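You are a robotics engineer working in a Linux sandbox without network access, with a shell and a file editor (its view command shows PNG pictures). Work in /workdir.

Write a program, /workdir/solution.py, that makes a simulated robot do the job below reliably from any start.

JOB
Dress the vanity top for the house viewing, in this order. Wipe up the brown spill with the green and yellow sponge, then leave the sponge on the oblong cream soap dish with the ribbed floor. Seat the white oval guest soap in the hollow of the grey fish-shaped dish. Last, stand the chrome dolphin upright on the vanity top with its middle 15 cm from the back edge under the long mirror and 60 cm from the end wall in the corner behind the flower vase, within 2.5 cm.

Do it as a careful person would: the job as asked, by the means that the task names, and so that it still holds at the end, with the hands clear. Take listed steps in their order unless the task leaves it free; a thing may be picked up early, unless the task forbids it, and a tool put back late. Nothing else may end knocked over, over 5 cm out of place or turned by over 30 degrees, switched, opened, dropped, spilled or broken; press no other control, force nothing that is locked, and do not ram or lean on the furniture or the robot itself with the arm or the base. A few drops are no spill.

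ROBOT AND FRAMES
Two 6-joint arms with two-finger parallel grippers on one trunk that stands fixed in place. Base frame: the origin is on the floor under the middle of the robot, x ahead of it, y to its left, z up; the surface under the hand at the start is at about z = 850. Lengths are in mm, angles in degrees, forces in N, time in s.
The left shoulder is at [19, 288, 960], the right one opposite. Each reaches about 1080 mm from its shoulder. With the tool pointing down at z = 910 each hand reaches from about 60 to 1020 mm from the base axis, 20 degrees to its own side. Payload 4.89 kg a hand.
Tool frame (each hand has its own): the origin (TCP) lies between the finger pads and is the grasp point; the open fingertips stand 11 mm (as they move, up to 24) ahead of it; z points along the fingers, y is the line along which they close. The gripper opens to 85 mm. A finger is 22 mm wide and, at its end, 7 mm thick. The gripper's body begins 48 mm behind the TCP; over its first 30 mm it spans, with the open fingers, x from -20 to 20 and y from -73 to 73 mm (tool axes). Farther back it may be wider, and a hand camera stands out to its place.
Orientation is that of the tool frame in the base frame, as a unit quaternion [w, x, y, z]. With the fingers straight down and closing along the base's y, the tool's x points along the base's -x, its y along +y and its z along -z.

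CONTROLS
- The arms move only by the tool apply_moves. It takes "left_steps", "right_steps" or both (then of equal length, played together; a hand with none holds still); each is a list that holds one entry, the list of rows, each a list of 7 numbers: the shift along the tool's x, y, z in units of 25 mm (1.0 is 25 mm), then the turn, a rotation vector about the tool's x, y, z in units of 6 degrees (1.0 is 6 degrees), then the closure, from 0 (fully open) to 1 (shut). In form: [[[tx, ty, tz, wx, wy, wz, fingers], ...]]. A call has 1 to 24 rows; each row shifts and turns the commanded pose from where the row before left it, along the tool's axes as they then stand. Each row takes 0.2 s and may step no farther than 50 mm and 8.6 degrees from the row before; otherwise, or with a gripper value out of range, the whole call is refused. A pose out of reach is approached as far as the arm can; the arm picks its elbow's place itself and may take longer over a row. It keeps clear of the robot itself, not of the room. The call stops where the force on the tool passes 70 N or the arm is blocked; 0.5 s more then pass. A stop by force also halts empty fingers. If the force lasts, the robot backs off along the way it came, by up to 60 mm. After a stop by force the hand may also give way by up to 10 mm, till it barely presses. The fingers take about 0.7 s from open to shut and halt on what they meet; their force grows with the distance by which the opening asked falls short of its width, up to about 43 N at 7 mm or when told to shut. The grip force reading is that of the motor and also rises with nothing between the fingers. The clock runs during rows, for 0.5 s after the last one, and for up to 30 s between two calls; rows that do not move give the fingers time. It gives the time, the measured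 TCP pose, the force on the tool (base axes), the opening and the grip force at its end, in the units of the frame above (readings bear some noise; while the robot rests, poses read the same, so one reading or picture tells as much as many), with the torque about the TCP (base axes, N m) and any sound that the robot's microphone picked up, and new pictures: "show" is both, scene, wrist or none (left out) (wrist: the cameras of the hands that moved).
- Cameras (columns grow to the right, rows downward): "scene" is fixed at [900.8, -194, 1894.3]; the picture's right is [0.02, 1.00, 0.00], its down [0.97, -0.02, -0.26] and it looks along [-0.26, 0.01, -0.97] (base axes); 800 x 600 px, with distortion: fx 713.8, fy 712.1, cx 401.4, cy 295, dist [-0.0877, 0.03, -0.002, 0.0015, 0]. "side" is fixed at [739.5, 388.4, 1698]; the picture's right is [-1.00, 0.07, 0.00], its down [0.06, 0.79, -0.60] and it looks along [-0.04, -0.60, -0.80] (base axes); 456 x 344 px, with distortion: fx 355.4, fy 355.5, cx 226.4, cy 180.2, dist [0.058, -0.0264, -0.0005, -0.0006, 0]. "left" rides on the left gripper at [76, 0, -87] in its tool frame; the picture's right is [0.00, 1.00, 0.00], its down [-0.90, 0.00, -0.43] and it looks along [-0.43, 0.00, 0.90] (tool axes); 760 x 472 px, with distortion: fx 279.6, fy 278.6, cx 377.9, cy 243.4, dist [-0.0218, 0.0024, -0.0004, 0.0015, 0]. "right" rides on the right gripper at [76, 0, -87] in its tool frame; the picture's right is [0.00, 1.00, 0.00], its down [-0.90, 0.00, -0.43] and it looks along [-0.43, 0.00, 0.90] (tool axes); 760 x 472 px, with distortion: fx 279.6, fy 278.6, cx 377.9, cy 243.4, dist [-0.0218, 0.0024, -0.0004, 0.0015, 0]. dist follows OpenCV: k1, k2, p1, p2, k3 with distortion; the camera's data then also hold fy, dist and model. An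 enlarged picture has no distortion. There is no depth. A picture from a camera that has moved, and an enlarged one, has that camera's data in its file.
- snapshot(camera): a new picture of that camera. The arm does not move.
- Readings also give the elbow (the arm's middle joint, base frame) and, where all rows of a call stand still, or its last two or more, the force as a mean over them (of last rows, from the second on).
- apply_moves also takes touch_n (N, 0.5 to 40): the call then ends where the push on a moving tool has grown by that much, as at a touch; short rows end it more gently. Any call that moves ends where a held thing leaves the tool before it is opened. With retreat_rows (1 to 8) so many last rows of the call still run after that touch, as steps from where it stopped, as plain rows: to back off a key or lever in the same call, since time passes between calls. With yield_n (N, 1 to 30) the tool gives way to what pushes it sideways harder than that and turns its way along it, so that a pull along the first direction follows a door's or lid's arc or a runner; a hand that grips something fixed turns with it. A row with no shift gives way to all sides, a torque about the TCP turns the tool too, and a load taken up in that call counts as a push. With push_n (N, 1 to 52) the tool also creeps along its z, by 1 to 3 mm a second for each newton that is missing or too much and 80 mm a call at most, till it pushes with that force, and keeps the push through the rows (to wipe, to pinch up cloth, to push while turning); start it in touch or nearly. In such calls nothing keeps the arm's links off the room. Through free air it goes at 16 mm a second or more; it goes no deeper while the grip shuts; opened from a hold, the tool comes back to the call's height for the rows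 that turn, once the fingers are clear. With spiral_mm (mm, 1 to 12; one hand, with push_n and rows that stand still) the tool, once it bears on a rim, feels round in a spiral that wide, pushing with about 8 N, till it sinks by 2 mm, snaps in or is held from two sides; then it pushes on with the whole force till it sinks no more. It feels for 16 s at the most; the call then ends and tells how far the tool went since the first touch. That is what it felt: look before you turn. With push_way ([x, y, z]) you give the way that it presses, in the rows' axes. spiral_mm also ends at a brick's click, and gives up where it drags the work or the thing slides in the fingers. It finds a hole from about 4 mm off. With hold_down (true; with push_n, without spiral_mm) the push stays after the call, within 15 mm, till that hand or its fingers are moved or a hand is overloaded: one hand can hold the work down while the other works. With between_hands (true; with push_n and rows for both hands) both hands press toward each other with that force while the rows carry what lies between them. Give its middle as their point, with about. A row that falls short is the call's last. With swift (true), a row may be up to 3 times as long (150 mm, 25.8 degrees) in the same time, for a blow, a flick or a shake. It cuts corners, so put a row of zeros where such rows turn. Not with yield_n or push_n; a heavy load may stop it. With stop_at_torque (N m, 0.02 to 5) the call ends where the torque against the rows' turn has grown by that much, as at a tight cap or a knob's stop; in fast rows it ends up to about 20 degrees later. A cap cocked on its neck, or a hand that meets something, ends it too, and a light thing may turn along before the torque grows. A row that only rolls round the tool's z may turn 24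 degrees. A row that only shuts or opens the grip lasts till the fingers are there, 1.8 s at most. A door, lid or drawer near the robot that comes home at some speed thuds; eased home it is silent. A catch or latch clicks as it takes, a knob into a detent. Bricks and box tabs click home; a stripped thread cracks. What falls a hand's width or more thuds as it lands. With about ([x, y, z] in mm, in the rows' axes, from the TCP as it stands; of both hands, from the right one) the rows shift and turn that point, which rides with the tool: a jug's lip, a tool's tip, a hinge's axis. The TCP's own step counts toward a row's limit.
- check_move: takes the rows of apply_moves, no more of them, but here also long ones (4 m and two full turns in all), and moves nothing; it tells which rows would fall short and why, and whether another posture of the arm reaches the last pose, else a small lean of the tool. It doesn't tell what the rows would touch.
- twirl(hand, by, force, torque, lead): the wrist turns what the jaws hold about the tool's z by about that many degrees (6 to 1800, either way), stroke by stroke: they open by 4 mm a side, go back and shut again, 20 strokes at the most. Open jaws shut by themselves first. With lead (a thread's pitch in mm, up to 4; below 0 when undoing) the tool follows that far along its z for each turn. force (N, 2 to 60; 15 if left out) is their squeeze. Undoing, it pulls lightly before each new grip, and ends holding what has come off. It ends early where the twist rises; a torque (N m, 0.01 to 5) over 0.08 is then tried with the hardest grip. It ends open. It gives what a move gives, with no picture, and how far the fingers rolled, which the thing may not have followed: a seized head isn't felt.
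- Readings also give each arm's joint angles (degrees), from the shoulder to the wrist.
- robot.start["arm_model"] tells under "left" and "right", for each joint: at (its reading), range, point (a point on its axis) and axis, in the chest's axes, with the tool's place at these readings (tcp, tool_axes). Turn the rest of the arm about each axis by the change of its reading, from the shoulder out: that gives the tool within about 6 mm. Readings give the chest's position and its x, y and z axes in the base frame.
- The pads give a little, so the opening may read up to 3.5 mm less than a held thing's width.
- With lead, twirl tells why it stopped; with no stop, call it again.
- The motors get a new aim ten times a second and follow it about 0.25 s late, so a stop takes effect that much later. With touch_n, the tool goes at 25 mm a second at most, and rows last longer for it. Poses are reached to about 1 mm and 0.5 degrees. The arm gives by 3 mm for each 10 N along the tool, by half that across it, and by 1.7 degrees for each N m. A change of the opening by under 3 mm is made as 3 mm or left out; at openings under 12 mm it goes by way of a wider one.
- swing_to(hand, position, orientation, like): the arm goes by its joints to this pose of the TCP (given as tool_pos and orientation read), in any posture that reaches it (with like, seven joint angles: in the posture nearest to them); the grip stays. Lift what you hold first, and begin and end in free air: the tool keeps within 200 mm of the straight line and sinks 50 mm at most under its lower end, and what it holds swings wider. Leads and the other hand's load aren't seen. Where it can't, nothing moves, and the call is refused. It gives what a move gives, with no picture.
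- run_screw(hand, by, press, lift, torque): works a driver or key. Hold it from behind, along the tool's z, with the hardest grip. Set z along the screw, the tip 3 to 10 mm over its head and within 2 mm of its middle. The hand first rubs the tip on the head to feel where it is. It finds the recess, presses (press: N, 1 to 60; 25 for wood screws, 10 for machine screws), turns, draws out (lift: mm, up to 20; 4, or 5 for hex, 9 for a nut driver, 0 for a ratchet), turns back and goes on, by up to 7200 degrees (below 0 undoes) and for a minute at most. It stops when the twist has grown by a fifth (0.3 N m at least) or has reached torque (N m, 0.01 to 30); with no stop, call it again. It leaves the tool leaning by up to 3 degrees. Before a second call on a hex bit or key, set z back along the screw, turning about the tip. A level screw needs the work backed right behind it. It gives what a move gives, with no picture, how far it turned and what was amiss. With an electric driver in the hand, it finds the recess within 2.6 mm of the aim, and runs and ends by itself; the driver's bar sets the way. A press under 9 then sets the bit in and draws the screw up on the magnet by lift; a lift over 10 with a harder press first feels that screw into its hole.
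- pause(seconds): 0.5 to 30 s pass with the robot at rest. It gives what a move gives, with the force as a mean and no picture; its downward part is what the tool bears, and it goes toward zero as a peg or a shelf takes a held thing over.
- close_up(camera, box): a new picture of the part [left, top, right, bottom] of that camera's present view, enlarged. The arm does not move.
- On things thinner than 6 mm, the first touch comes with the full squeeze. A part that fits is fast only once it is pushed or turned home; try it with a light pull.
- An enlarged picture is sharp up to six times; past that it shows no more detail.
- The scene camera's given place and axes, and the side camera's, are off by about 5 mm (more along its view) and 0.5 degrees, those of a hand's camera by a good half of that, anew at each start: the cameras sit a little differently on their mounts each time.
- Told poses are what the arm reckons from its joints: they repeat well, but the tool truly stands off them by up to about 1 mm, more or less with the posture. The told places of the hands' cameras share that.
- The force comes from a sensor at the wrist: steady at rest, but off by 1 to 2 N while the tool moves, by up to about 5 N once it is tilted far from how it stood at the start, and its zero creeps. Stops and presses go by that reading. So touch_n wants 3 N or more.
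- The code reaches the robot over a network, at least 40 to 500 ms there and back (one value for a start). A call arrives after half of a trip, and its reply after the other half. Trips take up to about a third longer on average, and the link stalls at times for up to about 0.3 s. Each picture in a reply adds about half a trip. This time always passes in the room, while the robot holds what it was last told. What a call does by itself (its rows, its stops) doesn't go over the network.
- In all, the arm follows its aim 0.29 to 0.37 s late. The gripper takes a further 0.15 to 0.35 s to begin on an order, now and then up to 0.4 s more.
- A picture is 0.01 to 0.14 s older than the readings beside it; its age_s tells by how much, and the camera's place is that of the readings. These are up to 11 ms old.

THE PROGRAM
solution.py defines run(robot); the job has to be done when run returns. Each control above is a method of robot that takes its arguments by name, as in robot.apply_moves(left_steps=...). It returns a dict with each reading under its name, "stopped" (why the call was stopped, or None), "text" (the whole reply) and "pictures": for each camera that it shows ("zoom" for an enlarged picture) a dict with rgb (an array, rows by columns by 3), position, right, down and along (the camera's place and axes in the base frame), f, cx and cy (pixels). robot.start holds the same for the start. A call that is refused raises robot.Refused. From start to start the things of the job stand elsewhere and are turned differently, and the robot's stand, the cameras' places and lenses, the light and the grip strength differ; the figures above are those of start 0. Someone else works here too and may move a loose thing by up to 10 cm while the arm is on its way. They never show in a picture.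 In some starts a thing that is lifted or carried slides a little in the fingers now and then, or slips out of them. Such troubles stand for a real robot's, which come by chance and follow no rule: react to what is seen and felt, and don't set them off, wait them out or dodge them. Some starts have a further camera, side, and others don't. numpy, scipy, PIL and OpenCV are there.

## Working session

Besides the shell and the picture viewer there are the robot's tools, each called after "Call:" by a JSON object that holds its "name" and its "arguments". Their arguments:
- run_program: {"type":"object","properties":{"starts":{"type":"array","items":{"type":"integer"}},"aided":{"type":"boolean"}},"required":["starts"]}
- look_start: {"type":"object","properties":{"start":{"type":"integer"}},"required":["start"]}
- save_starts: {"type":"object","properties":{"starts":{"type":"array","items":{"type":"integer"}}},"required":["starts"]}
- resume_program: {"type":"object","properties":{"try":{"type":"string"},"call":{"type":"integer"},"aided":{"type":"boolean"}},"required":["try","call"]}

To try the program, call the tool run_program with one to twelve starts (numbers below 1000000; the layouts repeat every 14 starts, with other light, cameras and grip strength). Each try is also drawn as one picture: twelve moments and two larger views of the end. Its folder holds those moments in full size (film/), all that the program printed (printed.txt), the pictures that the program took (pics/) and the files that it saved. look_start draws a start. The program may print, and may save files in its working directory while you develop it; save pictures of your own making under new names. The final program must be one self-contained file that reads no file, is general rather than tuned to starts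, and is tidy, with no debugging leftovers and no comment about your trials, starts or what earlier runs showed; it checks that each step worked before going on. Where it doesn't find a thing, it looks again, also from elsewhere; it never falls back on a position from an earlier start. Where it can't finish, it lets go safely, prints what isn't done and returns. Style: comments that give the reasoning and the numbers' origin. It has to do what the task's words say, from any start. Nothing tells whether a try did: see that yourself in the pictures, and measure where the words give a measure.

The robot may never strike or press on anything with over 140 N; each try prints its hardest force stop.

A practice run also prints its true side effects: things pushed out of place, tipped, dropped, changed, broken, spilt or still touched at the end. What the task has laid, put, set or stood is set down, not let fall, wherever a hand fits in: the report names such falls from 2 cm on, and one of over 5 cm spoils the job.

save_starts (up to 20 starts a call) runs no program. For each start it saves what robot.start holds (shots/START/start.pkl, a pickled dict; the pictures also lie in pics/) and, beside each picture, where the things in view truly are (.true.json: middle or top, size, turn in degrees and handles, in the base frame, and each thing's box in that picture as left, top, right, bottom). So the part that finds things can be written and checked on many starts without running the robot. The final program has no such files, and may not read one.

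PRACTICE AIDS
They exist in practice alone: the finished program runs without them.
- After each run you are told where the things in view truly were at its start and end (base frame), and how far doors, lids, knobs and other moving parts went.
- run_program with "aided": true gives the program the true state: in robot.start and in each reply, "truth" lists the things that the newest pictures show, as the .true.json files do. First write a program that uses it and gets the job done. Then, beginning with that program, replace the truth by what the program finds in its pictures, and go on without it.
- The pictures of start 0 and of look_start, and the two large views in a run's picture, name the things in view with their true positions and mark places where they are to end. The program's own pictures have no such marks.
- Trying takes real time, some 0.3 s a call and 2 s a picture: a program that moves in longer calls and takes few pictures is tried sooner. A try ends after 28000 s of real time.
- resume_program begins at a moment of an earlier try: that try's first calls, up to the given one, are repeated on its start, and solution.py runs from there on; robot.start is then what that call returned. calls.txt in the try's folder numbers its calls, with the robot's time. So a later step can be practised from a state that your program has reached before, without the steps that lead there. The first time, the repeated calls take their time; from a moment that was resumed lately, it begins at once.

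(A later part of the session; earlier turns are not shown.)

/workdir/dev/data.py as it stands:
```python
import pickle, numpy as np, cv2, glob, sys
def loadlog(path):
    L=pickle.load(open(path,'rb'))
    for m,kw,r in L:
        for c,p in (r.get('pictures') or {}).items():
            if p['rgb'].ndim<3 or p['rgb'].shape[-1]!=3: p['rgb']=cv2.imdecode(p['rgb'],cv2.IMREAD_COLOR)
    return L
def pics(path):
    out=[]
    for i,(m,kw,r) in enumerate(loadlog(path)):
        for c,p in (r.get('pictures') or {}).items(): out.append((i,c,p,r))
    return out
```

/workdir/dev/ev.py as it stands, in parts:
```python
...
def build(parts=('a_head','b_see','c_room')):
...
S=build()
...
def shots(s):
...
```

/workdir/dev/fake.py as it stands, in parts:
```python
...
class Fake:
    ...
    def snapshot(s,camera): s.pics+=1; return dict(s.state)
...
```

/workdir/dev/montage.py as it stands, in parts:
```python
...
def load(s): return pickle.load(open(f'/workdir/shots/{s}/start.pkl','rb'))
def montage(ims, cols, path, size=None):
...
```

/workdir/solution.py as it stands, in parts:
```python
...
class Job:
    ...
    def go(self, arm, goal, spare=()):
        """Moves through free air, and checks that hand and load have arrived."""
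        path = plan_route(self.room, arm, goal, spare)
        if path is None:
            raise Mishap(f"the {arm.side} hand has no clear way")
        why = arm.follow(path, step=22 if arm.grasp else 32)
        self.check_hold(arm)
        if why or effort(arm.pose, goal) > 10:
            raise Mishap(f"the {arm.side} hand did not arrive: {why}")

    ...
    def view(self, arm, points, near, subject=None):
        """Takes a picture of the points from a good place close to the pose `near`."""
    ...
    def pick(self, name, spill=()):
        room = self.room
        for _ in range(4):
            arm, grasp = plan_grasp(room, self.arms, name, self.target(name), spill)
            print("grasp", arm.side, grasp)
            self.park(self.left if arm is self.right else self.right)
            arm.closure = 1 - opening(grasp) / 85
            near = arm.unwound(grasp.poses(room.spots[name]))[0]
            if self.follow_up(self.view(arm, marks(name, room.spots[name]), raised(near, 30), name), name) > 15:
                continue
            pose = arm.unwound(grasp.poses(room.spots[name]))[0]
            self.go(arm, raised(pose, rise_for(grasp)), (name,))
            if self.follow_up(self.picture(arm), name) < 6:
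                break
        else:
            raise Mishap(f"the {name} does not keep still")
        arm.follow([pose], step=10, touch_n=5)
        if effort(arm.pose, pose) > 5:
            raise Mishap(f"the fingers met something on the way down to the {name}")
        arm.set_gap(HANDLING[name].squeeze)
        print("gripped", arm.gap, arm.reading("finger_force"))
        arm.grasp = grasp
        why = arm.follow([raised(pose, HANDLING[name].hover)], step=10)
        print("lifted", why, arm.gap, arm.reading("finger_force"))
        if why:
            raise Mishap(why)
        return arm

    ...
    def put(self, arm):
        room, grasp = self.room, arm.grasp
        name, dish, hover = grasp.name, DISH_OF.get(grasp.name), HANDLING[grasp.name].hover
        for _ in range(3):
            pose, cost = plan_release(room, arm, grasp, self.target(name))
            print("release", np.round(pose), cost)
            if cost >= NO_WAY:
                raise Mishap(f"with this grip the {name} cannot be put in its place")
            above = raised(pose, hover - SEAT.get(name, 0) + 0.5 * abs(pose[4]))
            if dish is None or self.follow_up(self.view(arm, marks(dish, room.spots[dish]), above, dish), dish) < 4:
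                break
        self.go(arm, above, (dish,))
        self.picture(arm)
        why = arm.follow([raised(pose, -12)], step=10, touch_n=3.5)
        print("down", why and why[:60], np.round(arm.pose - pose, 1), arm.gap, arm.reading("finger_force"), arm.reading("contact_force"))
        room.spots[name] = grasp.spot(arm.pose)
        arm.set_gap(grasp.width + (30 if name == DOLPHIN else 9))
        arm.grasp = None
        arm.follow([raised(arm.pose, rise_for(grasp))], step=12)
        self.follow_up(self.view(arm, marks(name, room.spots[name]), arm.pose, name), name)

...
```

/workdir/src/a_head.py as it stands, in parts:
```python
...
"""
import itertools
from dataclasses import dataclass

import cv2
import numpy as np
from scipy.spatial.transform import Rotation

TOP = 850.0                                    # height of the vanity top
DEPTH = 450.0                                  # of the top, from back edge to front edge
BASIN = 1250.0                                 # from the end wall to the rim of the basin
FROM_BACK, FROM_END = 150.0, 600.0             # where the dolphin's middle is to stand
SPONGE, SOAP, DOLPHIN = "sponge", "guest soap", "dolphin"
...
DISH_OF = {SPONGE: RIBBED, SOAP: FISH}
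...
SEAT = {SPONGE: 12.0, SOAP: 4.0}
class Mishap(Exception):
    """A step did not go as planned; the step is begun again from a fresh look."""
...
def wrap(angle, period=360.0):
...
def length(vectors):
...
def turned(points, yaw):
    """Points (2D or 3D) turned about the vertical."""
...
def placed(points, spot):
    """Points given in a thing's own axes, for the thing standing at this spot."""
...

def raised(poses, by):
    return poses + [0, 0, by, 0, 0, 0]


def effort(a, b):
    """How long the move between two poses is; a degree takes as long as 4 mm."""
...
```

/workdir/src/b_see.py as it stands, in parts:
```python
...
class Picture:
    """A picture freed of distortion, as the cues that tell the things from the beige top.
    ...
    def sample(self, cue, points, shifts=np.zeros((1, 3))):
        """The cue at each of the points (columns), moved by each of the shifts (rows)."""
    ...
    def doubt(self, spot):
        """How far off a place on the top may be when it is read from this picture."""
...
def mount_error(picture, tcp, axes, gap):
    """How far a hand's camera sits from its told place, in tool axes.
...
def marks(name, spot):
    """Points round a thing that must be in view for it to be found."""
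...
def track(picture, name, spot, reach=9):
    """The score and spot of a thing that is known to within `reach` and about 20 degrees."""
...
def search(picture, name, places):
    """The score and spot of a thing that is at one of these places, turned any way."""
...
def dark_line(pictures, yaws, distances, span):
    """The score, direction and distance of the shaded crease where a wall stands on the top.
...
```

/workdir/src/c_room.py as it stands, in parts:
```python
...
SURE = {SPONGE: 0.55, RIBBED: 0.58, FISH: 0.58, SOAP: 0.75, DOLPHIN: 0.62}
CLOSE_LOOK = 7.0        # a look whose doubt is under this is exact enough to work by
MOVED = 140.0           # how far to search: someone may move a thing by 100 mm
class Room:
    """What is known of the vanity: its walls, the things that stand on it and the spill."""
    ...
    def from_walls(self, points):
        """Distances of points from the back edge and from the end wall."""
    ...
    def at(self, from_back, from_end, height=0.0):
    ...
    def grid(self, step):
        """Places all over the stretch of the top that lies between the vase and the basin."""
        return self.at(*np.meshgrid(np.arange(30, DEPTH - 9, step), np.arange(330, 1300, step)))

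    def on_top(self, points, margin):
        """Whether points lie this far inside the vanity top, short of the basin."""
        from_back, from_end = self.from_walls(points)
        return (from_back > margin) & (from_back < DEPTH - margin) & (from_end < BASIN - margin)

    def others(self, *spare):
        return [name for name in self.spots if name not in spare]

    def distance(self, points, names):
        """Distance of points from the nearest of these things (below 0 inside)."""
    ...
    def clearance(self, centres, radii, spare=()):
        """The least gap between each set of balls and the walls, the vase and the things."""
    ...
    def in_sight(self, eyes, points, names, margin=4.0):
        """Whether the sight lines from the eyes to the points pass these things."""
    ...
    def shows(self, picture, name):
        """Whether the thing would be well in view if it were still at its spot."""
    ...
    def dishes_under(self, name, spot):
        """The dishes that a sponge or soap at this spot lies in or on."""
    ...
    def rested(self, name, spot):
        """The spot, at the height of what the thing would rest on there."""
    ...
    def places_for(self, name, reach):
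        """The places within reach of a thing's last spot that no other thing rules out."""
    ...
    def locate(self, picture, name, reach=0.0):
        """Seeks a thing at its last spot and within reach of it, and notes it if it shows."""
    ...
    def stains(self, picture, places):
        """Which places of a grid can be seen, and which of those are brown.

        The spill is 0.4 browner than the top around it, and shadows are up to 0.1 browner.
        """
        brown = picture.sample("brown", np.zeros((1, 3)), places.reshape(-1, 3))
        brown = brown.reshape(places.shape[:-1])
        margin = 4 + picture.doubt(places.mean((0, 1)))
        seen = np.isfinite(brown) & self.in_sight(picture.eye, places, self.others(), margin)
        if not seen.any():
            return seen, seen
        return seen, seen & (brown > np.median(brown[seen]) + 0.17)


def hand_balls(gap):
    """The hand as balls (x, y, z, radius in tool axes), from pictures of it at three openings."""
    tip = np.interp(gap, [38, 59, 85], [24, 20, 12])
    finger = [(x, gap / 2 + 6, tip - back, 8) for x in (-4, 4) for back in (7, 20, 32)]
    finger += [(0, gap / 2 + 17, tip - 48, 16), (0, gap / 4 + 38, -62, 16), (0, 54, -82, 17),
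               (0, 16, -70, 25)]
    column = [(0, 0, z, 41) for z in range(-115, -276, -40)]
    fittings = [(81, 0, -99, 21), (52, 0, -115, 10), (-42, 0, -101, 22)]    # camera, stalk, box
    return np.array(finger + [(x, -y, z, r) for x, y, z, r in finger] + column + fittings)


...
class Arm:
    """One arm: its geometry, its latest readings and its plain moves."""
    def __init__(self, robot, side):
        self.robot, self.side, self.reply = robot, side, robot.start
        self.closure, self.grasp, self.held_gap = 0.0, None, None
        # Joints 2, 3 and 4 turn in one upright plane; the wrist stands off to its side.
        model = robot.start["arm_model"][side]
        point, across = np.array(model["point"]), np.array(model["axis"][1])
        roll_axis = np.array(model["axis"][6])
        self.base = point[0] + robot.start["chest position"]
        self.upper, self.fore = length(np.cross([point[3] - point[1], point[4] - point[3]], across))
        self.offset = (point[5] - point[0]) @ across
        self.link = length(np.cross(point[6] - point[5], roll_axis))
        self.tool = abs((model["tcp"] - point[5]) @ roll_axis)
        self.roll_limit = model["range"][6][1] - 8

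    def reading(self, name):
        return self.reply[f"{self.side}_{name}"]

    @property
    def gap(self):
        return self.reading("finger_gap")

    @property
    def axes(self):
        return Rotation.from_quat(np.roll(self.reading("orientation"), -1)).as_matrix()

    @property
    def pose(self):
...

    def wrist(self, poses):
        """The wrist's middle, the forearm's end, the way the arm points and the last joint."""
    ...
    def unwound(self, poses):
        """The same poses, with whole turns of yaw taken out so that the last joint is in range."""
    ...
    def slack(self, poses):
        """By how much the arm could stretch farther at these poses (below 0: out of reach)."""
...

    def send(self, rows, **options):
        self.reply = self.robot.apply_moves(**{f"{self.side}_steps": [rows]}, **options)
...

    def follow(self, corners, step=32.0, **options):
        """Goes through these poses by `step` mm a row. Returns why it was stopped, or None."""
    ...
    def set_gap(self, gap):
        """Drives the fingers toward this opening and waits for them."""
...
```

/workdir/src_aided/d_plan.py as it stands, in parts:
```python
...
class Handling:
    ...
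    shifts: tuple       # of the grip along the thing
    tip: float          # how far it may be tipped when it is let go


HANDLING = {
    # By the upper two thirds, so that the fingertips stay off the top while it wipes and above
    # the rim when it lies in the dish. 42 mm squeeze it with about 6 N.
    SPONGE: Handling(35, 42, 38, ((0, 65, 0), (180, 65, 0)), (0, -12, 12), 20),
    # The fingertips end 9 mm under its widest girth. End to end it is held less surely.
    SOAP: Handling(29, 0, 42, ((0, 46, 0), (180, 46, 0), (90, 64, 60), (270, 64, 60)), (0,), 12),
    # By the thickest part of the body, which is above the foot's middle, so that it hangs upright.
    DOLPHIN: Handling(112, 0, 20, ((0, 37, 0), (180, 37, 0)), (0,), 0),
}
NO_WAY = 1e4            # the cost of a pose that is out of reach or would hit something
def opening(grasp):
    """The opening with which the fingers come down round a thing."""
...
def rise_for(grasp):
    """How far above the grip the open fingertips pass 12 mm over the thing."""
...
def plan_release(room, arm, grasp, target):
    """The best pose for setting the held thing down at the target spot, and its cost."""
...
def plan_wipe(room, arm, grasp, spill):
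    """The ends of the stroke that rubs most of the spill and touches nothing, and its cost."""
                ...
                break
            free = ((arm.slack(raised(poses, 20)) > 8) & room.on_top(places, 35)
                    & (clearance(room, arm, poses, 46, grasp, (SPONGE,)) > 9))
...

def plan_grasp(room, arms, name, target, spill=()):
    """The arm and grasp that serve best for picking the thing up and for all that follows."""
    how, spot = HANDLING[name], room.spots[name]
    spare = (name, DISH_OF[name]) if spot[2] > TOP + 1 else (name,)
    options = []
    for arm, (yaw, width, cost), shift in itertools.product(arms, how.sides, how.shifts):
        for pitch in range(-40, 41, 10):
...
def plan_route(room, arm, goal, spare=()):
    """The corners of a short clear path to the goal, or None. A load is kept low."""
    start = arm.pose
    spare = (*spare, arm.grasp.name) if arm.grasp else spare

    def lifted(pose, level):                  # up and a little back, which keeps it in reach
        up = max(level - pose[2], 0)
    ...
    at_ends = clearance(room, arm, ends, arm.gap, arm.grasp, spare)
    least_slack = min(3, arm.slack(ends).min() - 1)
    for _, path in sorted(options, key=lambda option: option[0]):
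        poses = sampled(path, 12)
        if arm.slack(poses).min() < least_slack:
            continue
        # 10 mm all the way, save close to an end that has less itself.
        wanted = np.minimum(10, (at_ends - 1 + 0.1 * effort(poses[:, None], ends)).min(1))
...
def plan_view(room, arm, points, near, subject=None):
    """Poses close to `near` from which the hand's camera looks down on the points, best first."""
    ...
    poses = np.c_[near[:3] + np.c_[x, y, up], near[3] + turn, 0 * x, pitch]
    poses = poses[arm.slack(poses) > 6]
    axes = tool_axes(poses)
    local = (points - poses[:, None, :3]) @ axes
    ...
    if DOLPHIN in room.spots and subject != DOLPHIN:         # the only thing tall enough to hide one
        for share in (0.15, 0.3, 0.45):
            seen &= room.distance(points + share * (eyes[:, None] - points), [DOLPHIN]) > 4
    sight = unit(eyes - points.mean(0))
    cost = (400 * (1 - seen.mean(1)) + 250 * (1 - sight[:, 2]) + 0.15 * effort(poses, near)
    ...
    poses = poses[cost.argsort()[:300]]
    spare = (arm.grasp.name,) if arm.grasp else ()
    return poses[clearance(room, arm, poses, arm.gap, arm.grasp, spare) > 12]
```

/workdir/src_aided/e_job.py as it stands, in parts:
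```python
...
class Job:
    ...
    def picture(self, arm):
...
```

```bash
cd /workdir && python - <<'EOF'
p='src/c_room.py'; s=open(p).read()
s=s.replace('''        brown = picture.sample("brown", np.zeros((1, 3)), places.reshape(-1, 3))
        brown = brown.reshape(places.shape[:-1])
''','''        brown = picture.sample("brown", places[0], places[:, 0] - places[0, 0])
''')
open(p,'w').write(s)
EOF
cat > dev/spill.py <<'EOF'
from ev import *
from montage import montage
items=pickle.load(open('items.pkl','rb'))
rows=[]
for s in range(2,14):
    I=[x for x in items if x[0].startswith(f'006_start{s}:')]; v=I[0][6]
    room=S.Room(); room.back,room.end=v[0]+250,850-v[1]
    out=[]
    for tag,c,p,balls,T,held,_ in I:
        i=int(tag.split(':')[1])
        if not ((c=='scene' and i==0) or i in(3,4) or (held==S.SPONGE and i<30)): continue
        room.spots={n:x for n,x in T.items() if n!=held}
        if balls is not None: balls=(balls[0],balls[1]+4)
        P=S.Picture(p,balls,0,.016 if c=='scene' else .008)
        G=room.grid(2); t=time.time()
        seen,brown=room.stains(P,G); val=P.sample('brown',G[0],G[:,0]-G[0,0]); val=val-np.median(val[seen])
        n,lab,st,ce=cv2.connectedComponentsWithStats(np.uint8(brown)); order=np.argsort(-st[1:,4])+1
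        big=G[lab==order[0]] if n>1 else np.zeros((1,3))
        out.append('%s%d: %s @%s val %.2f'%(c[0],i,(st[order[:3],4]*4).tolist(),np.round(big.mean(0)-v)[:2].astype(int).tolist(),np.median(val[lab==order[0]]) if n>1 else 0))
        if s in(2,7,10,13):
            im=np.uint8(np.clip(np.nan_to_num(val)*400+80,0,255)); im=np.dstack([im]*3); im[~seen]=(0,0,90); im[brown,2]=0
            rows.append(np.ascontiguousarray(im.transpose(1,0,2)))
    print(s,' | '.join(out))
print(time.time()-t,len(rows))
montage(rows,4,'a.png')
EOF
cd dev && export OMP_NUM_THREADS=1 OPENBLAS_NUM_THREADS=1 && python spill.py
```

```text
2 s0: [3224] @[-86, 82] val 0.27 | l3: [3324] @[-83, 76] val 0.30 | r4: [3348] @[-82, 82] val 0.30 | l20: [] @[-730, 200] val 0.00 | l22: [] @[-730, 200] val 0.00 | l24: [] @[-730, 200] val 0.00
3 s0: [3212] @[-83, 69] val 0.27 | l3: [3312] @[-84, 77] val 0.30 | r4: [3204] @[-83, 79] val 0.29 | l20: [] @[-730, 250] val 0.00 | l22: [] @[-730, 250] val 0.00 | l24: [] @[-730, 250] val 0.00
4 s0: [3060, 12] @[-73, 77] val 0.28 | l3: [3340] @[-80, 80] val 0.29 | r4: [3336] @[-80, 77] val 0.30 | r21: [20, 12, 4] @[-27, 128] val 0.39 | r23: [] @[-830, 200] val 0.00 | r25: [] @[-830, 200] val 0.00
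5 s0: [3316] @[-84, 72] val 0.28 | l3: [3228] @[-83, 79] val 0.29 | r4: [3216] @[-83, 78] val 0.30 | l20: [] @[-830, 200] val 0.00 | l23: [] @[-830, 200] val 0.00 | l25: [] @[-830, 200] val 0.00
6 s0: [3176] @[-73, 73] val 0.27 | l3: [3420] @[-82, 80] val 0.30 | r4: [3368] @[-84, 78] val 0.29 | l20: [] @[-730, 250] val 0.00 | l22: [4] @[106, 118] val 0.21 | l24: [] @[-730, 250] val 0.00
7 s0: [3280] @[-65, 84] val 0.29 | l3: [3320] @[-82, 76] val 0.31 | r4: [3248] @[-85, 79] val 0.29 | l20: [28, 4, 4] @[-121, 76] val 0.23 | l22: [20] @[-44, 330] val 0.30 | l24: [4] @[-124, 76] val 0.18
8 s0: [3292] @[-74, 75] val 0.28 | l3: [3264] @[-84, 75] val 0.29 | r4: [3176] @[-85, 74] val 0.29 | r20: [] @[-830, 200] val 0.00 | r22: [] @[-830, 200] val 0.00 | r24: [] @[-830, 200] val 0.00
9 s0: [3224] @[-72, 82] val 0.28 | l3: [3264] @[-81, 77] val 0.30 | r4: [3272] @[-79, 75] val 0.29 | l21: [] @[-830, 200] val 0.00 | l23: [] @[-830, 200] val 0.00 | l25: [] @[-830, 200] val 0.00
10 s0: [3396] @[-69, 71] val 0.28 | l3: [3384] @[-82, 79] val 0.30 | r4: [3344] @[-81, 78] val 0.29 | l20: [] @[-780, 200] val 0.00 | l22: [] @[-780, 200] val 0.00 | l24: [] @[-780, 200] val 0.00
11 s0: [3344] @[-79, 80] val 0.29 | l3: [3256] @[-81, 79] val 0.30 | r4: [3312] @[-79, 75] val 0.29 | l20: [] @[-730, 200] val 0.00 | l22: [] @[-730, 200] val 0.00 | l24: [28, 20] @[-190, 30] val 0.30
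12 s0: [3316] @[-81, 82] val 0.27 | l3: [3272] @[-81, 75] val 0.30 | r4: [3280] @[-81, 78] val 0.29 | l20: [] @[-780, 200] val 0.00 | l23: [] @[-780, 200] val 0.00 | l25: [] @[-780, 200] val 0.00
13 s0: [3192] @[-82, 73] val 0.27 | l3: [3292] @[-82, 79] val 0.30 | r4: [3240] @[-84, 76] val 0.29 | r21: [] @[-730, 200] val 0.00 | r23: [] @[-730, 200] val 0.00 | r25: [] @[-730, 200] val 0.00
0.39237093925476074 24
```

View /workdir/dev/a.png

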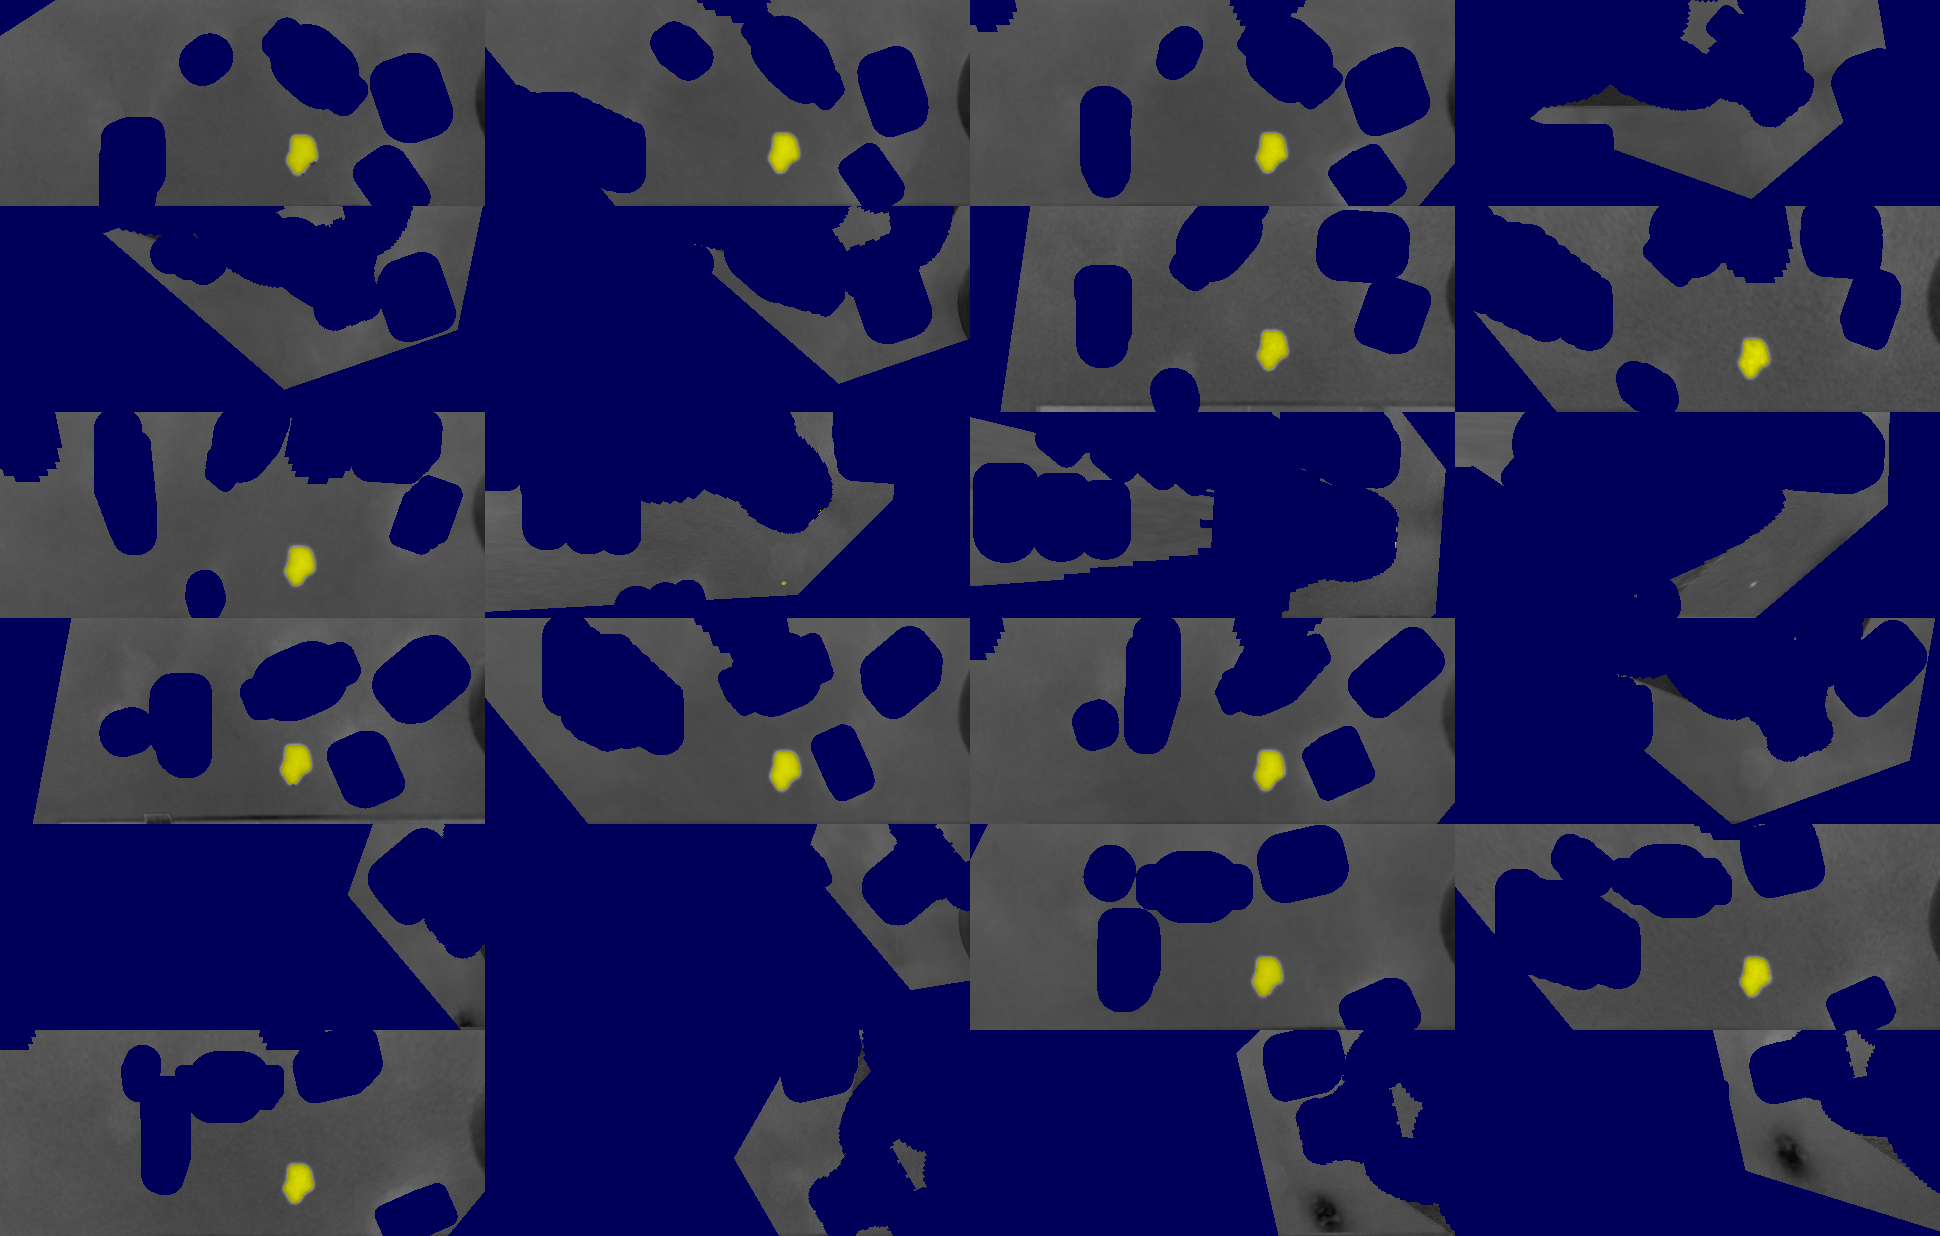

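```bash
cd /workdir && python - <<'EOF'
p='src/a_head.py'; s=open(p).read()
s=s.replace('BASIN = 1250.0 ','BASIN = 1270.0 ')
s=s.replace('''def raised(poses, by):
    return poses + [0, 0, by, 0, 0, 0]
''','''def raised(places, by):
    """Spots or poses moved up."""
    return places + by * np.eye(places.shape[-1])[2]
''')
open(p,'w').write(s)

p='src/c_room.py'; s=open(p).read()
s=s.replace("The spill is 0.4 browner than the top around it, and shadows are up to 0.1 browner.","The spill is 0.3 browner than the top around it, and shadows are under 0.1 browner.")
s=s.replace('''        return seen, seen & (brown > np.median(brown[seen]) + 0.17)
''','''        return seen, seen & (brown > np.median(brown[seen]) + 0.16)

    def find_spill(self, picture):
        """Notes the largest brown patch on the top, if it is more than a few drops."""
        places = self.grid(2)
        _, patches = cv2.connectedComponents(np.uint8(self.stains(picture, places)[1]))
        sizes = np.bincount(patches.ravel(), patches.ravel() > 0)
        if sizes.max() > 100:
            self.spill = places[patches == sizes.argmax(), :2]
''')
s=s.replace('''        return self.at(*np.meshgrid(np.arange(30, DEPTH - 9, step), np.arange(330, 1300, step)))''',
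'''        return self.at(*np.meshgrid(np.arange(30, DEPTH - 9, step), np.arange(330, BASIN, step)))''')
s=s.replace('''        self.closure, self.grasp, self.held_gap = 0.0, None, None
''','''        self.closure, self.grasp = 0.0, None
        self.mount = mount_error(Picture(robot.start["pictures"][side]), self.reading("tool_pos"),
                                 self.axes, self.gap)
''')
s=s.replace('''    @property
    def axes(self):''','''    @property
    def loaded(self):
        """Whether the fingers press on something; with nothing between them they read 0.2 N."""
        return self.reading("finger_force") > 2 and self.gap > 18

    @property
    def axes(self):''')
s=s.replace('''    def send(self, rows, **options):''','''    def cover(self):
        """Balls round all of the arm that may hide the top from a camera, as it now stands."""
        centres, radii = self.balls(self.pose[None], self.gap, self.grasp)
        forearm = np.linspace(self.wrist(self.pose[None])[2][0], self.reading("elbow"), 8)
        return np.r_[centres[0], forearm], np.r_[radii + 5, [60] * len(forearm)]

    def send(self, rows, **options):''')
open(p,'w').write(s)

p='src/d_plan.py'; s=open(p).read()
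s=s.replace('''    spare = (name, DISH_OF[name]) if spot[2] > TOP + 1 else (name,)
''','''    spare = (name, *room.dishes_under(name, spot))
''')
s=s.replace('''    spare = (*spare, arm.grasp.name) if arm.grasp else spare

''','''
''')
s=s.replace('''        if arm.slack(poses).min() < least_slack:
            continue
''','''        if arm.slack(poses).min() < least_slack or margin(poses).min() < least_margin:
            continue
''')
s=s.replace('''    options = []
    for up in (0, 25, 60, 110, 170):''','''    def margin(poses):                        # a load stays over the top, in case it slips
        return room.margin(poses) if arm.grasp else np.zeros(1)

    options = []
    for up in (0, 25, 60, 110, 170):''')
s=s.replace('''    least_slack = min(3, arm.slack(ends).min() - 1)
''','''    least_slack, least_margin = min(3, arm.slack(ends).min() - 1), min(70, margin(ends).min() - 1)
''')
s=s.replace("room.on_top(places, 35)","(room.margin(places) > 35)")
s=s.replace('''    poses = poses[arm.slack(poses) > 6]
''','''    poses = poses[(arm.slack(poses) > 6) & (room.margin(poses) > 70 if arm.grasp else True)]
''')
s=s.replace('''        for share in (0.15, 0.3, 0.45):
            seen &= room.distance(points + share * (eyes[:, None] - points), [DOLPHIN]) > 4
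''','''        seen &= room.in_sight(eyes[:, None], points, [DOLPHIN])
''')
s=s.replace('''    spare = (arm.grasp.name,) if arm.grasp else ()
    return poses[clearance(room, arm, poses, arm.gap, arm.grasp, spare) > 12]
''','''    return poses[clearance(room, arm, poses, arm.gap, arm.grasp) > 12]
''')
s=s.replace('''    tip: float          # how far it may be tipped when it is let go
''','''    tip: float          # how far it may be tipped when it is let go
    pace: float         # mm a row while it is carried
''')
s=s.replace("(0, -12, 12), 20),","(0, -12, 12), 20, 22),").replace("(0,), 12),","(0,), 12, 18),").replace("(0,), 0),","(0,), 0, 13),")
open(p,'w').write(s)

p='src/c_room.py'; s=open(p).read()
a=s.index('    def on_top('); b=s.index('    def others(')
s=s[:a]+'''    def margin(self, points):
        """How far inside the vanity top points lie, from its long edges and from the basin."""
        from_back, from_end = self.from_walls(points)
        return np.min([from_back, DEPTH - from_back, BASIN - from_end], 0)

'''+s[b:]
open(p,'w').write(s)
EOF
cat > src/e_job.py <<'EOF'


# ------------------------------------------------------------------------------------- the job

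# Poses of the left and the right hand for an overview. The first pair leans forward, so that the
# walls are in view; the others see the top from elsewhere.
LOOKOUTS = np.array([[(540, 110, 1260, 0, 0, 22), (540, -420, 1260, 0, 0, 22)],
                     [(720, 30, 1200, 0, 0, 0), (720, -400, 1200, 0, 0, 0)],
                     [(620, 200, 1160, 0, 0, 15), (620, -250, 1160, 0, 0, 15)]], float)
ATTEMPTS = 12


class Job:
    def __init__(self, robot):
        self.robot, self.room = robot, Room()
        self.left, self.right = self.arms = Arm(robot, "left"), Arm(robot, "right")
        self.wiped = self.measured = False

    # --- moving

    def move(self, arm, corners, **options):
        """Follows a path, and checks that the hand has arrived with its load."""
        why = arm.follow(corners, **options)
        self.check_hold(arm)
        if why or length((arm.pose - corners[-1])[:2]) > 10:
            raise Mishap(f"the {arm.side} hand did not arrive ({why or 'out of reach'})")

    def check_hold(self, arm):
        if arm.grasp and not arm.loaded:
            raise Mishap(f"the {arm.grasp.name} slipped out of the fingers")

    def go(self, arm, goal, spare=()):
        """Moves through free air."""
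        path = plan_route(self.room, arm, goal, spare)
        if path is None:
            raise Mishap(f"the {arm.side} hand has no clear way")
        self.move(arm, path, step=HANDLING[arm.grasp.name].pace if arm.grasp else 32)

    def park(self, *arms):
        """High before the top on the arm's own side: out of the other's way and out of view."""
        for arm in arms:
            goal = np.array([480, arm.base[1] * 1.1, 1180, 0, 0, 0])
            if effort(arm.pose, goal) > 20:
                self.go(arm, goal)

    def touch_down(self, arm, pose):
        """Lowers the load until it is borne, and returns how far above the pose that is."""
        touched = arm.follow([raised(pose, -12)], step=10, touch_n=3.5)
        self.check_hold(arm)
        if not touched:
            raise Mishap(f"the {arm.grasp.name} met nothing to rest on")
        return arm.pose[2] - pose[2]

    def let_go(self, arm):
        """Opens only a little, to keep off a dish's walls, and rises straight up."""
        grasp, name = arm.grasp, arm.grasp.name
        self.room.spots[name] = self.room.rested(name, grasp.spot(arm.pose))
        self.room.doubts[name], arm.grasp = np.inf, None
        arm.set_gap(grasp.width + (30 if name == DOLPHIN else 9))
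        self.move(arm, [raised(arm.pose, rise_for(grasp))], step=12)

    # --- looking

    def look(self, arm=None):
        """A new picture from a hand's camera, or else from the scene camera."""
        camera = arm.side if arm else "scene"
        data = self.robot.snapshot(camera=camera)["pictures"][camera]
        balls = [np.concatenate(parts) for parts in zip(*(each.cover() for each in self.arms))]
        # The scene camera is off by about 0.5 degrees, a hand's by half that; twice this is allowed.
        return Picture(data, balls, *((arm.axes @ arm.mount, 0.008) if arm else (0.0, 0.016)))

    def views(self, arm, points, near, subject=None):
        """Pictures of the points from up to three places close to the pose `near`."""
        poses, taken = plan_view(self.room, arm, points, near, subject), 0
        for _ in range(8):
            if taken == 3 or not len(poses):
                return
            pose, poses = poses[0], poses[effort(poses, poses[0]) > 70]
            if plan_route(self.room, arm, pose):
                self.go(arm, pose)
                taken += 1
                yield self.look(arm)

    def refine(self, picture, *spare):
        for name in self.room.others(*spare):
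            if self.room.shows(picture, name):
                self.room.locate(picture, name)

    def inspect(self, arm, name, near):
        """Finds a thing from close by, and returns how far it is from where it was thought."""
        room, last = self.room, self.room.spots[name]
        for picture in self.views(arm, marks(name, last), near, name):
            self.refine(picture, name)
            if room.locate(picture, name, MOVED):
                return length((room.spots[name] - last)[:2])
        room.doubts[name] = np.inf
        raise Mishap(f"the {name} is not where it was")

    def watch(self):
        """Checks with the scene camera whether anything in its view has been moved."""
        room, picture = self.room, self.look()
        for name in SURE:
            if name in room.spots and room.shows(picture, name) and not room.locate(picture, name):
                room.locate(picture, name, MOVED)

    def survey(self, lookouts):
        """Finds the walls, the things and the spill, wherever they are."""
        room = self.room
        self.park(*self.arms)
        scene, overviews = self.look(), []
        for arm, lookout in zip(self.arms, lookouts):
            self.go(arm, lookout)
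            overviews.append(self.look(arm))
            self.park(arm)
        if not self.measured:
            self.find_walls(overviews)
        for name in SURE:
            found = any(room.locate(picture, name, np.inf) for picture in (scene, *overviews))
            if not found and name not in room.spots:
                raise Mishap(f"the {name} is not to be seen")
        for picture in overviews:
            self.refine(picture)
        for picture in (*overviews, scene):
            if room.spill is None:
                room.find_spill(picture)
        if room.spill is None:
            raise Mishap("the spill is not to be seen")
        if not self.measured:
            self.measure_walls()

    def find_walls(self, overviews):
        """The robot faces the mirror, with the corner and the vase to its right."""
        room, distances = self.room, np.arange(750, 1400, 2.0)
        score, yaw, back = dark_line(overviews, np.arange(-10, 10.1, 0.5), distances[:250],
                                     np.arange(-600, 300, 10))
        end_score, _, end = dark_line(overviews[1:], [yaw - 90], distances,
                                      np.arange(back - 500, back, 10))
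        if min(score, end_score) < 0.12:      # a true crease scores over 0.2 from this far
            raise Mishap("the walls are not to be seen")
        room.yaw, room.back, room.end = yaw, back, end

    def measure_walls(self):
        """Measures each wall again from close by, abreast of the dolphin's place."""
        room, arm, near = self.room, self.right, np.arange(-24, 25.0)
        self.go(arm, np.r_[room.at(480, 290, 280), room.yaw, 0, 0])
        end_score, _, end = dark_line([self.look(arm)], [room.yaw - 90], room.end + near,
                                      room.back + np.arange(-500, 0, 10))
        self.go(arm, np.r_[room.at(330, FROM_END, 280), room.yaw, 0, 0])
        score, _, back = dark_line([self.look(arm)], [room.yaw], room.back + near,
                                   FROM_END - room.end + np.arange(-150, 150, 5))
        if min(score, end_score) < 0.3:       # from here a true crease scores over 0.55
            raise Mishap("the walls are not where they seemed")
        room.back, room.end, self.measured = back, end, True

    # --- the steps

    def target(self, name, origin):
        """The spot where a thing is to end; the dolphin faces as it did at its origin."""
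        if name == DOLPHIN:
            return np.r_[self.room.at(FROM_BACK, FROM_END), origin[3]]
        return raised(self.room.spots[DISH_OF[name]], SEAT[name])

    def in_place(self, name):
        """Whether a thing was last seen in its place."""
        spot = self.room.spots.get(name)
        if spot is None or self.room.doubts[name] > 2 * CLOSE_LOOK:
            return False
        target = self.target(name, spot)
        along, across = abs(turned((spot - target)[:2], -target[3]))
        if name == SPONGE:                    # the dish is 15 and 13 mm larger all round
            return self.wiped and along < 14 and across < 10 and abs(
                wrap(spot[3] - target[3], 180)) < 15
        return np.hypot(along, across) < 14   # leaves 11 of the dolphin's 25 mm for measuring

    def reach_for(self, name):
        """Brings an open hand just above a thing. Returns arm and grasp, or None if it is placed."""
        room = self.room
        for _ in range(4):
            arm, grasp = plan_grasp(room, self.arms, name, self.target(name, room.spots[name]),
                                    () if self.wiped else room.spill)
            self.park(self.left if arm is self.right else self.right)
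            arm.closure = 1 - opening(grasp) / 85
            if self.inspect(arm, name, raised(arm.unwound(grasp.poses(room.spots[name]))[0], 30)) > 20:
                continue
            if self.in_place(name):
                return None
            spot = room.spots[name]
            self.go(arm, raised(arm.unwound(grasp.poses(spot))[0], rise_for(grasp)),
                    (name, *room.dishes_under(name, spot)))
            # The fingers now hide part of it, so this last look only asks whether it is still there.
            score, now = track(self.look(arm), name, spot, 15)
            if score > 0.7 * SURE[name] and length((now - spot)[:2]) < 6:
                grasp.origin = spot
                return arm, grasp
        raise Mishap(f"the {name} does not keep still")

    def pick(self, arm, grasp):
        name, how = grasp.name, HANDLING[grasp.name]
        pose = arm.unwound(grasp.poses(grasp.origin))[0]
        arm.follow([pose], step=10, touch_n=5)
        if effort(arm.pose, pose) > 5:
            arm.follow([raised(pose, rise_for(grasp))], step=12)
            raise Mishap(f"the fingers met something on the way down to the {name}")
        arm.set_gap(how.squeeze)
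        arm.grasp = grasp
        del self.room.spots[name]
        if not arm.loaded or abs(arm.gap - (how.squeeze or grasp.width)) > 9:
            self.let_go(arm)
            raise Mishap(f"the fingers did not close on the {name} as planned")
        self.move(arm, [raised(pose, how.hover)], step=10)
        self.watch()

    def wipe(self, arm):
        """Rubs to and fro over what is left of the spill, until a close look shows no more."""
        room, stained = self.room, self.room.spill
        for _ in range(5):
            ends, _ = plan_wipe(room, arm, arm.grasp, room.spill)
            if ends is None:
                raise Mishap("with this grip the sponge cannot get at the spill")
            ends = ends[np.argsort(effort(arm.pose, ends))]
            self.go(arm, raised(ends[0], 18))
            if self.touch_down(arm, ends[0]) > 16:
                raise Mishap("the sponge came down on something")
            ends[:, 2] = arm.pose[2]
            # 6 N press the whole face down and leave the fingertips 10 mm above the top.
            self.move(arm, [ends[1], ends[0]] * 2, step=22, push_n=6,
                      push_way=(-arm.axes[2]).tolist())
            self.move(arm, [raised(arm.pose, 40)], step=15)
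            left_over = self.remains(arm, stained)
            if len(left_over) < 3:            # 12 square mm: less is the picture's grain
                self.wiped = True
                return
            room.spill = left_over
        raise Mishap("the spill does not come off")

    def remains(self, arm, stained):
        """What is still brown on and around the stained places."""
        room, middle = self.room, (stained.min(0) + stained.max(0)) / 2
        offsets = np.dstack(np.meshgrid(*[np.arange(-110, 111, 2.0)] * 2))
        places = np.dstack([middle + offsets, np.full(offsets.shape[:2], TOP)])
        apart = cKDTree(stained).query(places[..., :2])[0]
        unseen, brown = apart < 2, np.zeros(apart.shape, bool)
        ring = places[(apart > 8) & (apart < 10)]
        for picture in self.views(arm, ring[::len(ring) // 24 + 1], arm.pose):
            seen, stains = room.stains(picture, places)
            unseen &= ~seen
            brown |= stains & (apart < 16)
            if unseen.sum() <= 0.04 * (apart < 2).sum():
                return places[brown, :2]
        if unseen.sum() > 0.2 * (apart < 2).sum():
            raise Mishap("the wiped place cannot be seen")
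        return places[brown, :2]

    def put(self, arm):
        """Sets the held thing down in its place by touch, and checks it from close by."""
        grasp, name, dish = arm.grasp, arm.grasp.name, DISH_OF.get(arm.grasp.name)

        def release():
            pose, cost = plan_release(self.room, arm, grasp, self.target(name, grasp.origin))
            if cost >= NO_WAY:
                raise Mishap(f"with this grip the {name} cannot be put in its place")
            return pose, raised(pose, HANDLING[name].hover - SEAT.get(name, 0) + abs(pose[4]) / 2)

        for _ in range(3):
            if dish is None or self.inspect(arm, dish, release()[1]) < 20:
                break
        pose, above = release()
        self.go(arm, above, (dish,))
        if self.touch_down(arm, pose) > 16:
            raise Mishap(f"the {name} came down on something")
        self.let_go(arm)
        self.inspect(arm, name, arm.pose)

    def work(self):
        """Does the first step that is not done, until a last look finds all in place."""
        for _ in range(9):
            self.park(*self.arms)
            self.watch()
            waiting = [name for name in HANDLING if not self.in_place(name)]
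            if not waiting:
                return
            ready = self.reach_for(waiting[0])
            if ready:
                self.pick(*ready)
                if not self.wiped:
                    self.wipe(ready[0])
                self.put(ready[0])
        raise Mishap("the things do not stay in their places")

    def free_hands(self):
        """After a mishap: a thing still held is set down where it was taken, or else right here."""
        for arm in self.arms:
            if arm.grasp and arm.loaded:
                grasp = arm.grasp
                with suppress(Mishap):
                    hover = HANDLING[grasp.name].hover
                    self.go(arm, raised(arm.unwound(grasp.poses(grasp.origin))[0], hover))
                with suppress(Mishap):
                    self.check_hold(arm)
                    self.touch_down(arm, raised(arm.pose, TOP - grasp.spot(arm.pose)[2]))
            if arm.grasp:
                self.let_go(arm)


def run(robot):
    job = Job(robot)
    for attempt in range(ATTEMPTS):
        try:
            job.free_hands()
            job.survey(LOOKOUTS[attempt % len(LOOKOUTS)])
            job.work()
            print("The spill is wiped up, and sponge, soap and dolphin are in their places.")
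            return
        except (Mishap, robot.Refused) as trouble:
            print(f"Looking again, because {trouble}.")
    with suppress(Mishap, robot.Refused):
        job.free_hands()
        job.park(*job.arms)
    undone = [] if job.wiped else ["wiping up the spill"]
    undone += [f"placing the {name}" for name in HANDLING if not job.in_place(name)]
    print("Not done:", ", ".join(undone) or "the last check")
EOF
python - <<'EOF'
p='/workdir/src/a_head.py'; s=open(p).read()
s=s.replace('''import itertools
from dataclasses''','''import itertools
from contextlib import suppress
from dataclasses''').replace('''from scipy.spatial.transform''','''from scipy.spatial import cKDTree
from scipy.spatial.transform''')
open(p,'w').write(s)
EOF
cat > dev/surv.py <<'EOF'
from ev import *
S=build(('a_head','b_see','c_room','d_plan','e_job'))
import ev; ev.S=S
class R: pass
for s in map(int,sys.argv[1:]):
    d=pickle.load(open(f'../shots/{s}/start.pkl','rb')); tag,c,p,_,T,_,v=[x for x in shots(s) if x[1]=='scene'][0]
    r=R(); r.start=d; r.snapshot=lambda camera:d
    job=S.Job(r); room=job.room; room.back,room.end=v[0]+250,850-v[1]
    P=job.look(); out=[]; t=time.time()
    for n in S.SURE:
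        pl=room.places_for(n,np.inf); sc,sp=S.search(P,n,pl)
        fs,fsp=S.search(P,n,pl[np.linalg.norm(pl[:,:2]-T[n][:2],axis=1)>(90 if n==S.DOLPHIN else 50)])
        room.spots[n]=sp; room.doubts[n]=P.doubt(sp)
        e=sp-T[n]; out.append('%s %.2f/%.2f %2.0f %3.0f'%(n[:4],sc,fs,np.hypot(*e[:2]),S.wrap(e[3],360 if n==S.DOLPHIN else 180))+('' if room.shows(P,n) else ' HID')+(' F@%s'%np.round(fsp[:2]-v[:2]) if fs>S.SURE[n]-.05 else ''))
    print(s,' | '.join(out),'%.0fs'%((time.time()-t)/2),flush=True)
EOF
cd dev && export OMP_NUM_THREADS=1 OPENBLAS_NUM_THREADS=1 && (timeout 560 python surv.py 0 1 2 3 4 5 6 7 8 9 > /tmp/a.txt 2>&1 & timeout 560 python surv.py 10 11 12 13 14 15 16 17 18 19 > /tmp/b.txt 2>&1; wait; cat /tmp/a.txt /tmp/b.txt)
```

```text
0 spon 0.84/0.34  6  -0 | ribb 0.96/0.32  7   1 | fish 0.87/0.26  6   0 | gues 0.92/0.63  6  -1 | dolp 0.76/0.51  4  -1 13s
1 spon 0.82/0.39 18   1 | ribb 0.89/0.27 20   1 | fish 0.80/0.24 17   1 | gues 0.94/0.66 13   4 | dolp 0.78/0.53 14   2 12s
2 spon 0.83/0.34  7  -0 | ribb 0.91/0.35  8  -1 | fish 0.84/0.29  8   0 | gues 0.95/0.69  8  -1 | dolp 0.80/0.51  6   1 12s
3 spon 0.82/0.35 10  -0 | ribb 0.93/0.32  9   0 | fish 0.84/0.30 11  -1 | gues 0.90/0.65 11  -7 | dolp 0.79/0.59 12   0 F@[218. 282.] 13s
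4 spon 0.83/0.37 11  -0 | ribb 0.89/0.29  8   1 | fish 0.83/0.28  7   0 | gues 0.95/0.63  9   5 | dolp 0.76/0.48  6   0 12s
5 spon 0.83/0.34  8   0 | ribb 0.93/0.32  8   0 | fish 0.85/0.30  7   0 | gues 0.91/0.64  8  -2 | dolp 0.79/0.51  7   0 13s
6 spon 0.81/0.33 12  -1 | ribb 0.85/0.32 10   0 | fish 0.86/0.32  5   0 | gues 0.83/0.64  5  -2 | dolp 0.77/0.63  3   0 F@[228. 244.] 15s
7 spon 0.80/0.39 16   0 | ribb 0.83/0.30 16   1 | fish 0.89/0.27 16   1 | gues 0.85/0.64 16   4 | dolp 0.77/0.51 16  -1 16s
8 spon 0.81/0.31  8   0 | ribb 0.89/0.29  6   1 | fish 0.88/0.23  6  -1 | gues 0.90/0.64  5  -7 | dolp 0.81/0.50  7   0 25s
9 spon 0.83/0.31  8   0 | ribb 0.91/0.29  8   1 | fish 0.83/0.26  9   1 | gues 0.95/0.69  8  -6 | dolp 0.83/0.56 11   0 21s
10 spon 0.85/0.41 14  -0 | ribb 0.90/0.26 14   0 | fish 0.81/0.30 13   1 | gues 0.92/0.64 11  -3 | dolp 0.71/0.57 13  -2 F@[  22. -246.] 15s
11 spon 0.82/0.37  2  -0 | ribb 0.89/0.35  2   0 | fish 0.84/0.35  2   0 | gues 0.93/0.64  2   2 | dolp 0.85/0.51  2   0 12s
12 spon 0.83/0.31  5   0 | ribb 0.91/0.30  5   0 | fish 0.91/0.31  2   0 | gues 0.92/0.64  3  -6 | dolp 0.83/0.54  2   2 13s
13 spon 0.82/0.32  6  -0 | ribb 0.89/0.31  7   0 | fish 0.87/0.19  7   0 | gues 0.95/0.64  7   1 | dolp 0.73/0.57  5   1 F@[192. 126.] 13s
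14 spon 0.82/0.33  1  -0 | ribb 0.88/0.27  1   0 | fish 0.90/0.28  1   1 | gues 0.93/0.63  2   4 | dolp 0.75/0.50  3  -1 13s
15 spon 0.84/0.31  6   0 | ribb 0.82/0.30  4   0 | fish 0.83/0.25  4  -1 | gues 0.90/0.66  4  -2 | dolp 0.78/0.60  5   0 F@[228. 277.] 13s
16 spon 0.84/0.35  9   0 | ribb 0.88/0.32  8   0 | fish 0.78/0.23  8   3 | gues 0.95/0.62 10   1 | dolp 0.76/0.52 10   1 14s
17 spon 0.84/0.34 13   1 | ribb 0.93/0.33 14  -1 | fish 0.90/0.31 13   0 | gues 0.91/0.64 12  -1 | dolp 0.78/0.62 10   2 F@[220. 177.] 20s
18 spon 0.83/0.35 11  -0 | ribb 0.96/0.33 10   0 | fish 0.87/0.23  9   1 | gues 0.93/0.63  9  -1 | dolp 0.75/0.50  7   1 22s
19 spon 0.81/0.30  8   1 | ribb 0.84/0.29  9   0 | fish 0.83/0.26  8   0 | gues 0.90/0.62  7   0 | dolp 0.73/0.47  5  -1 22s
```

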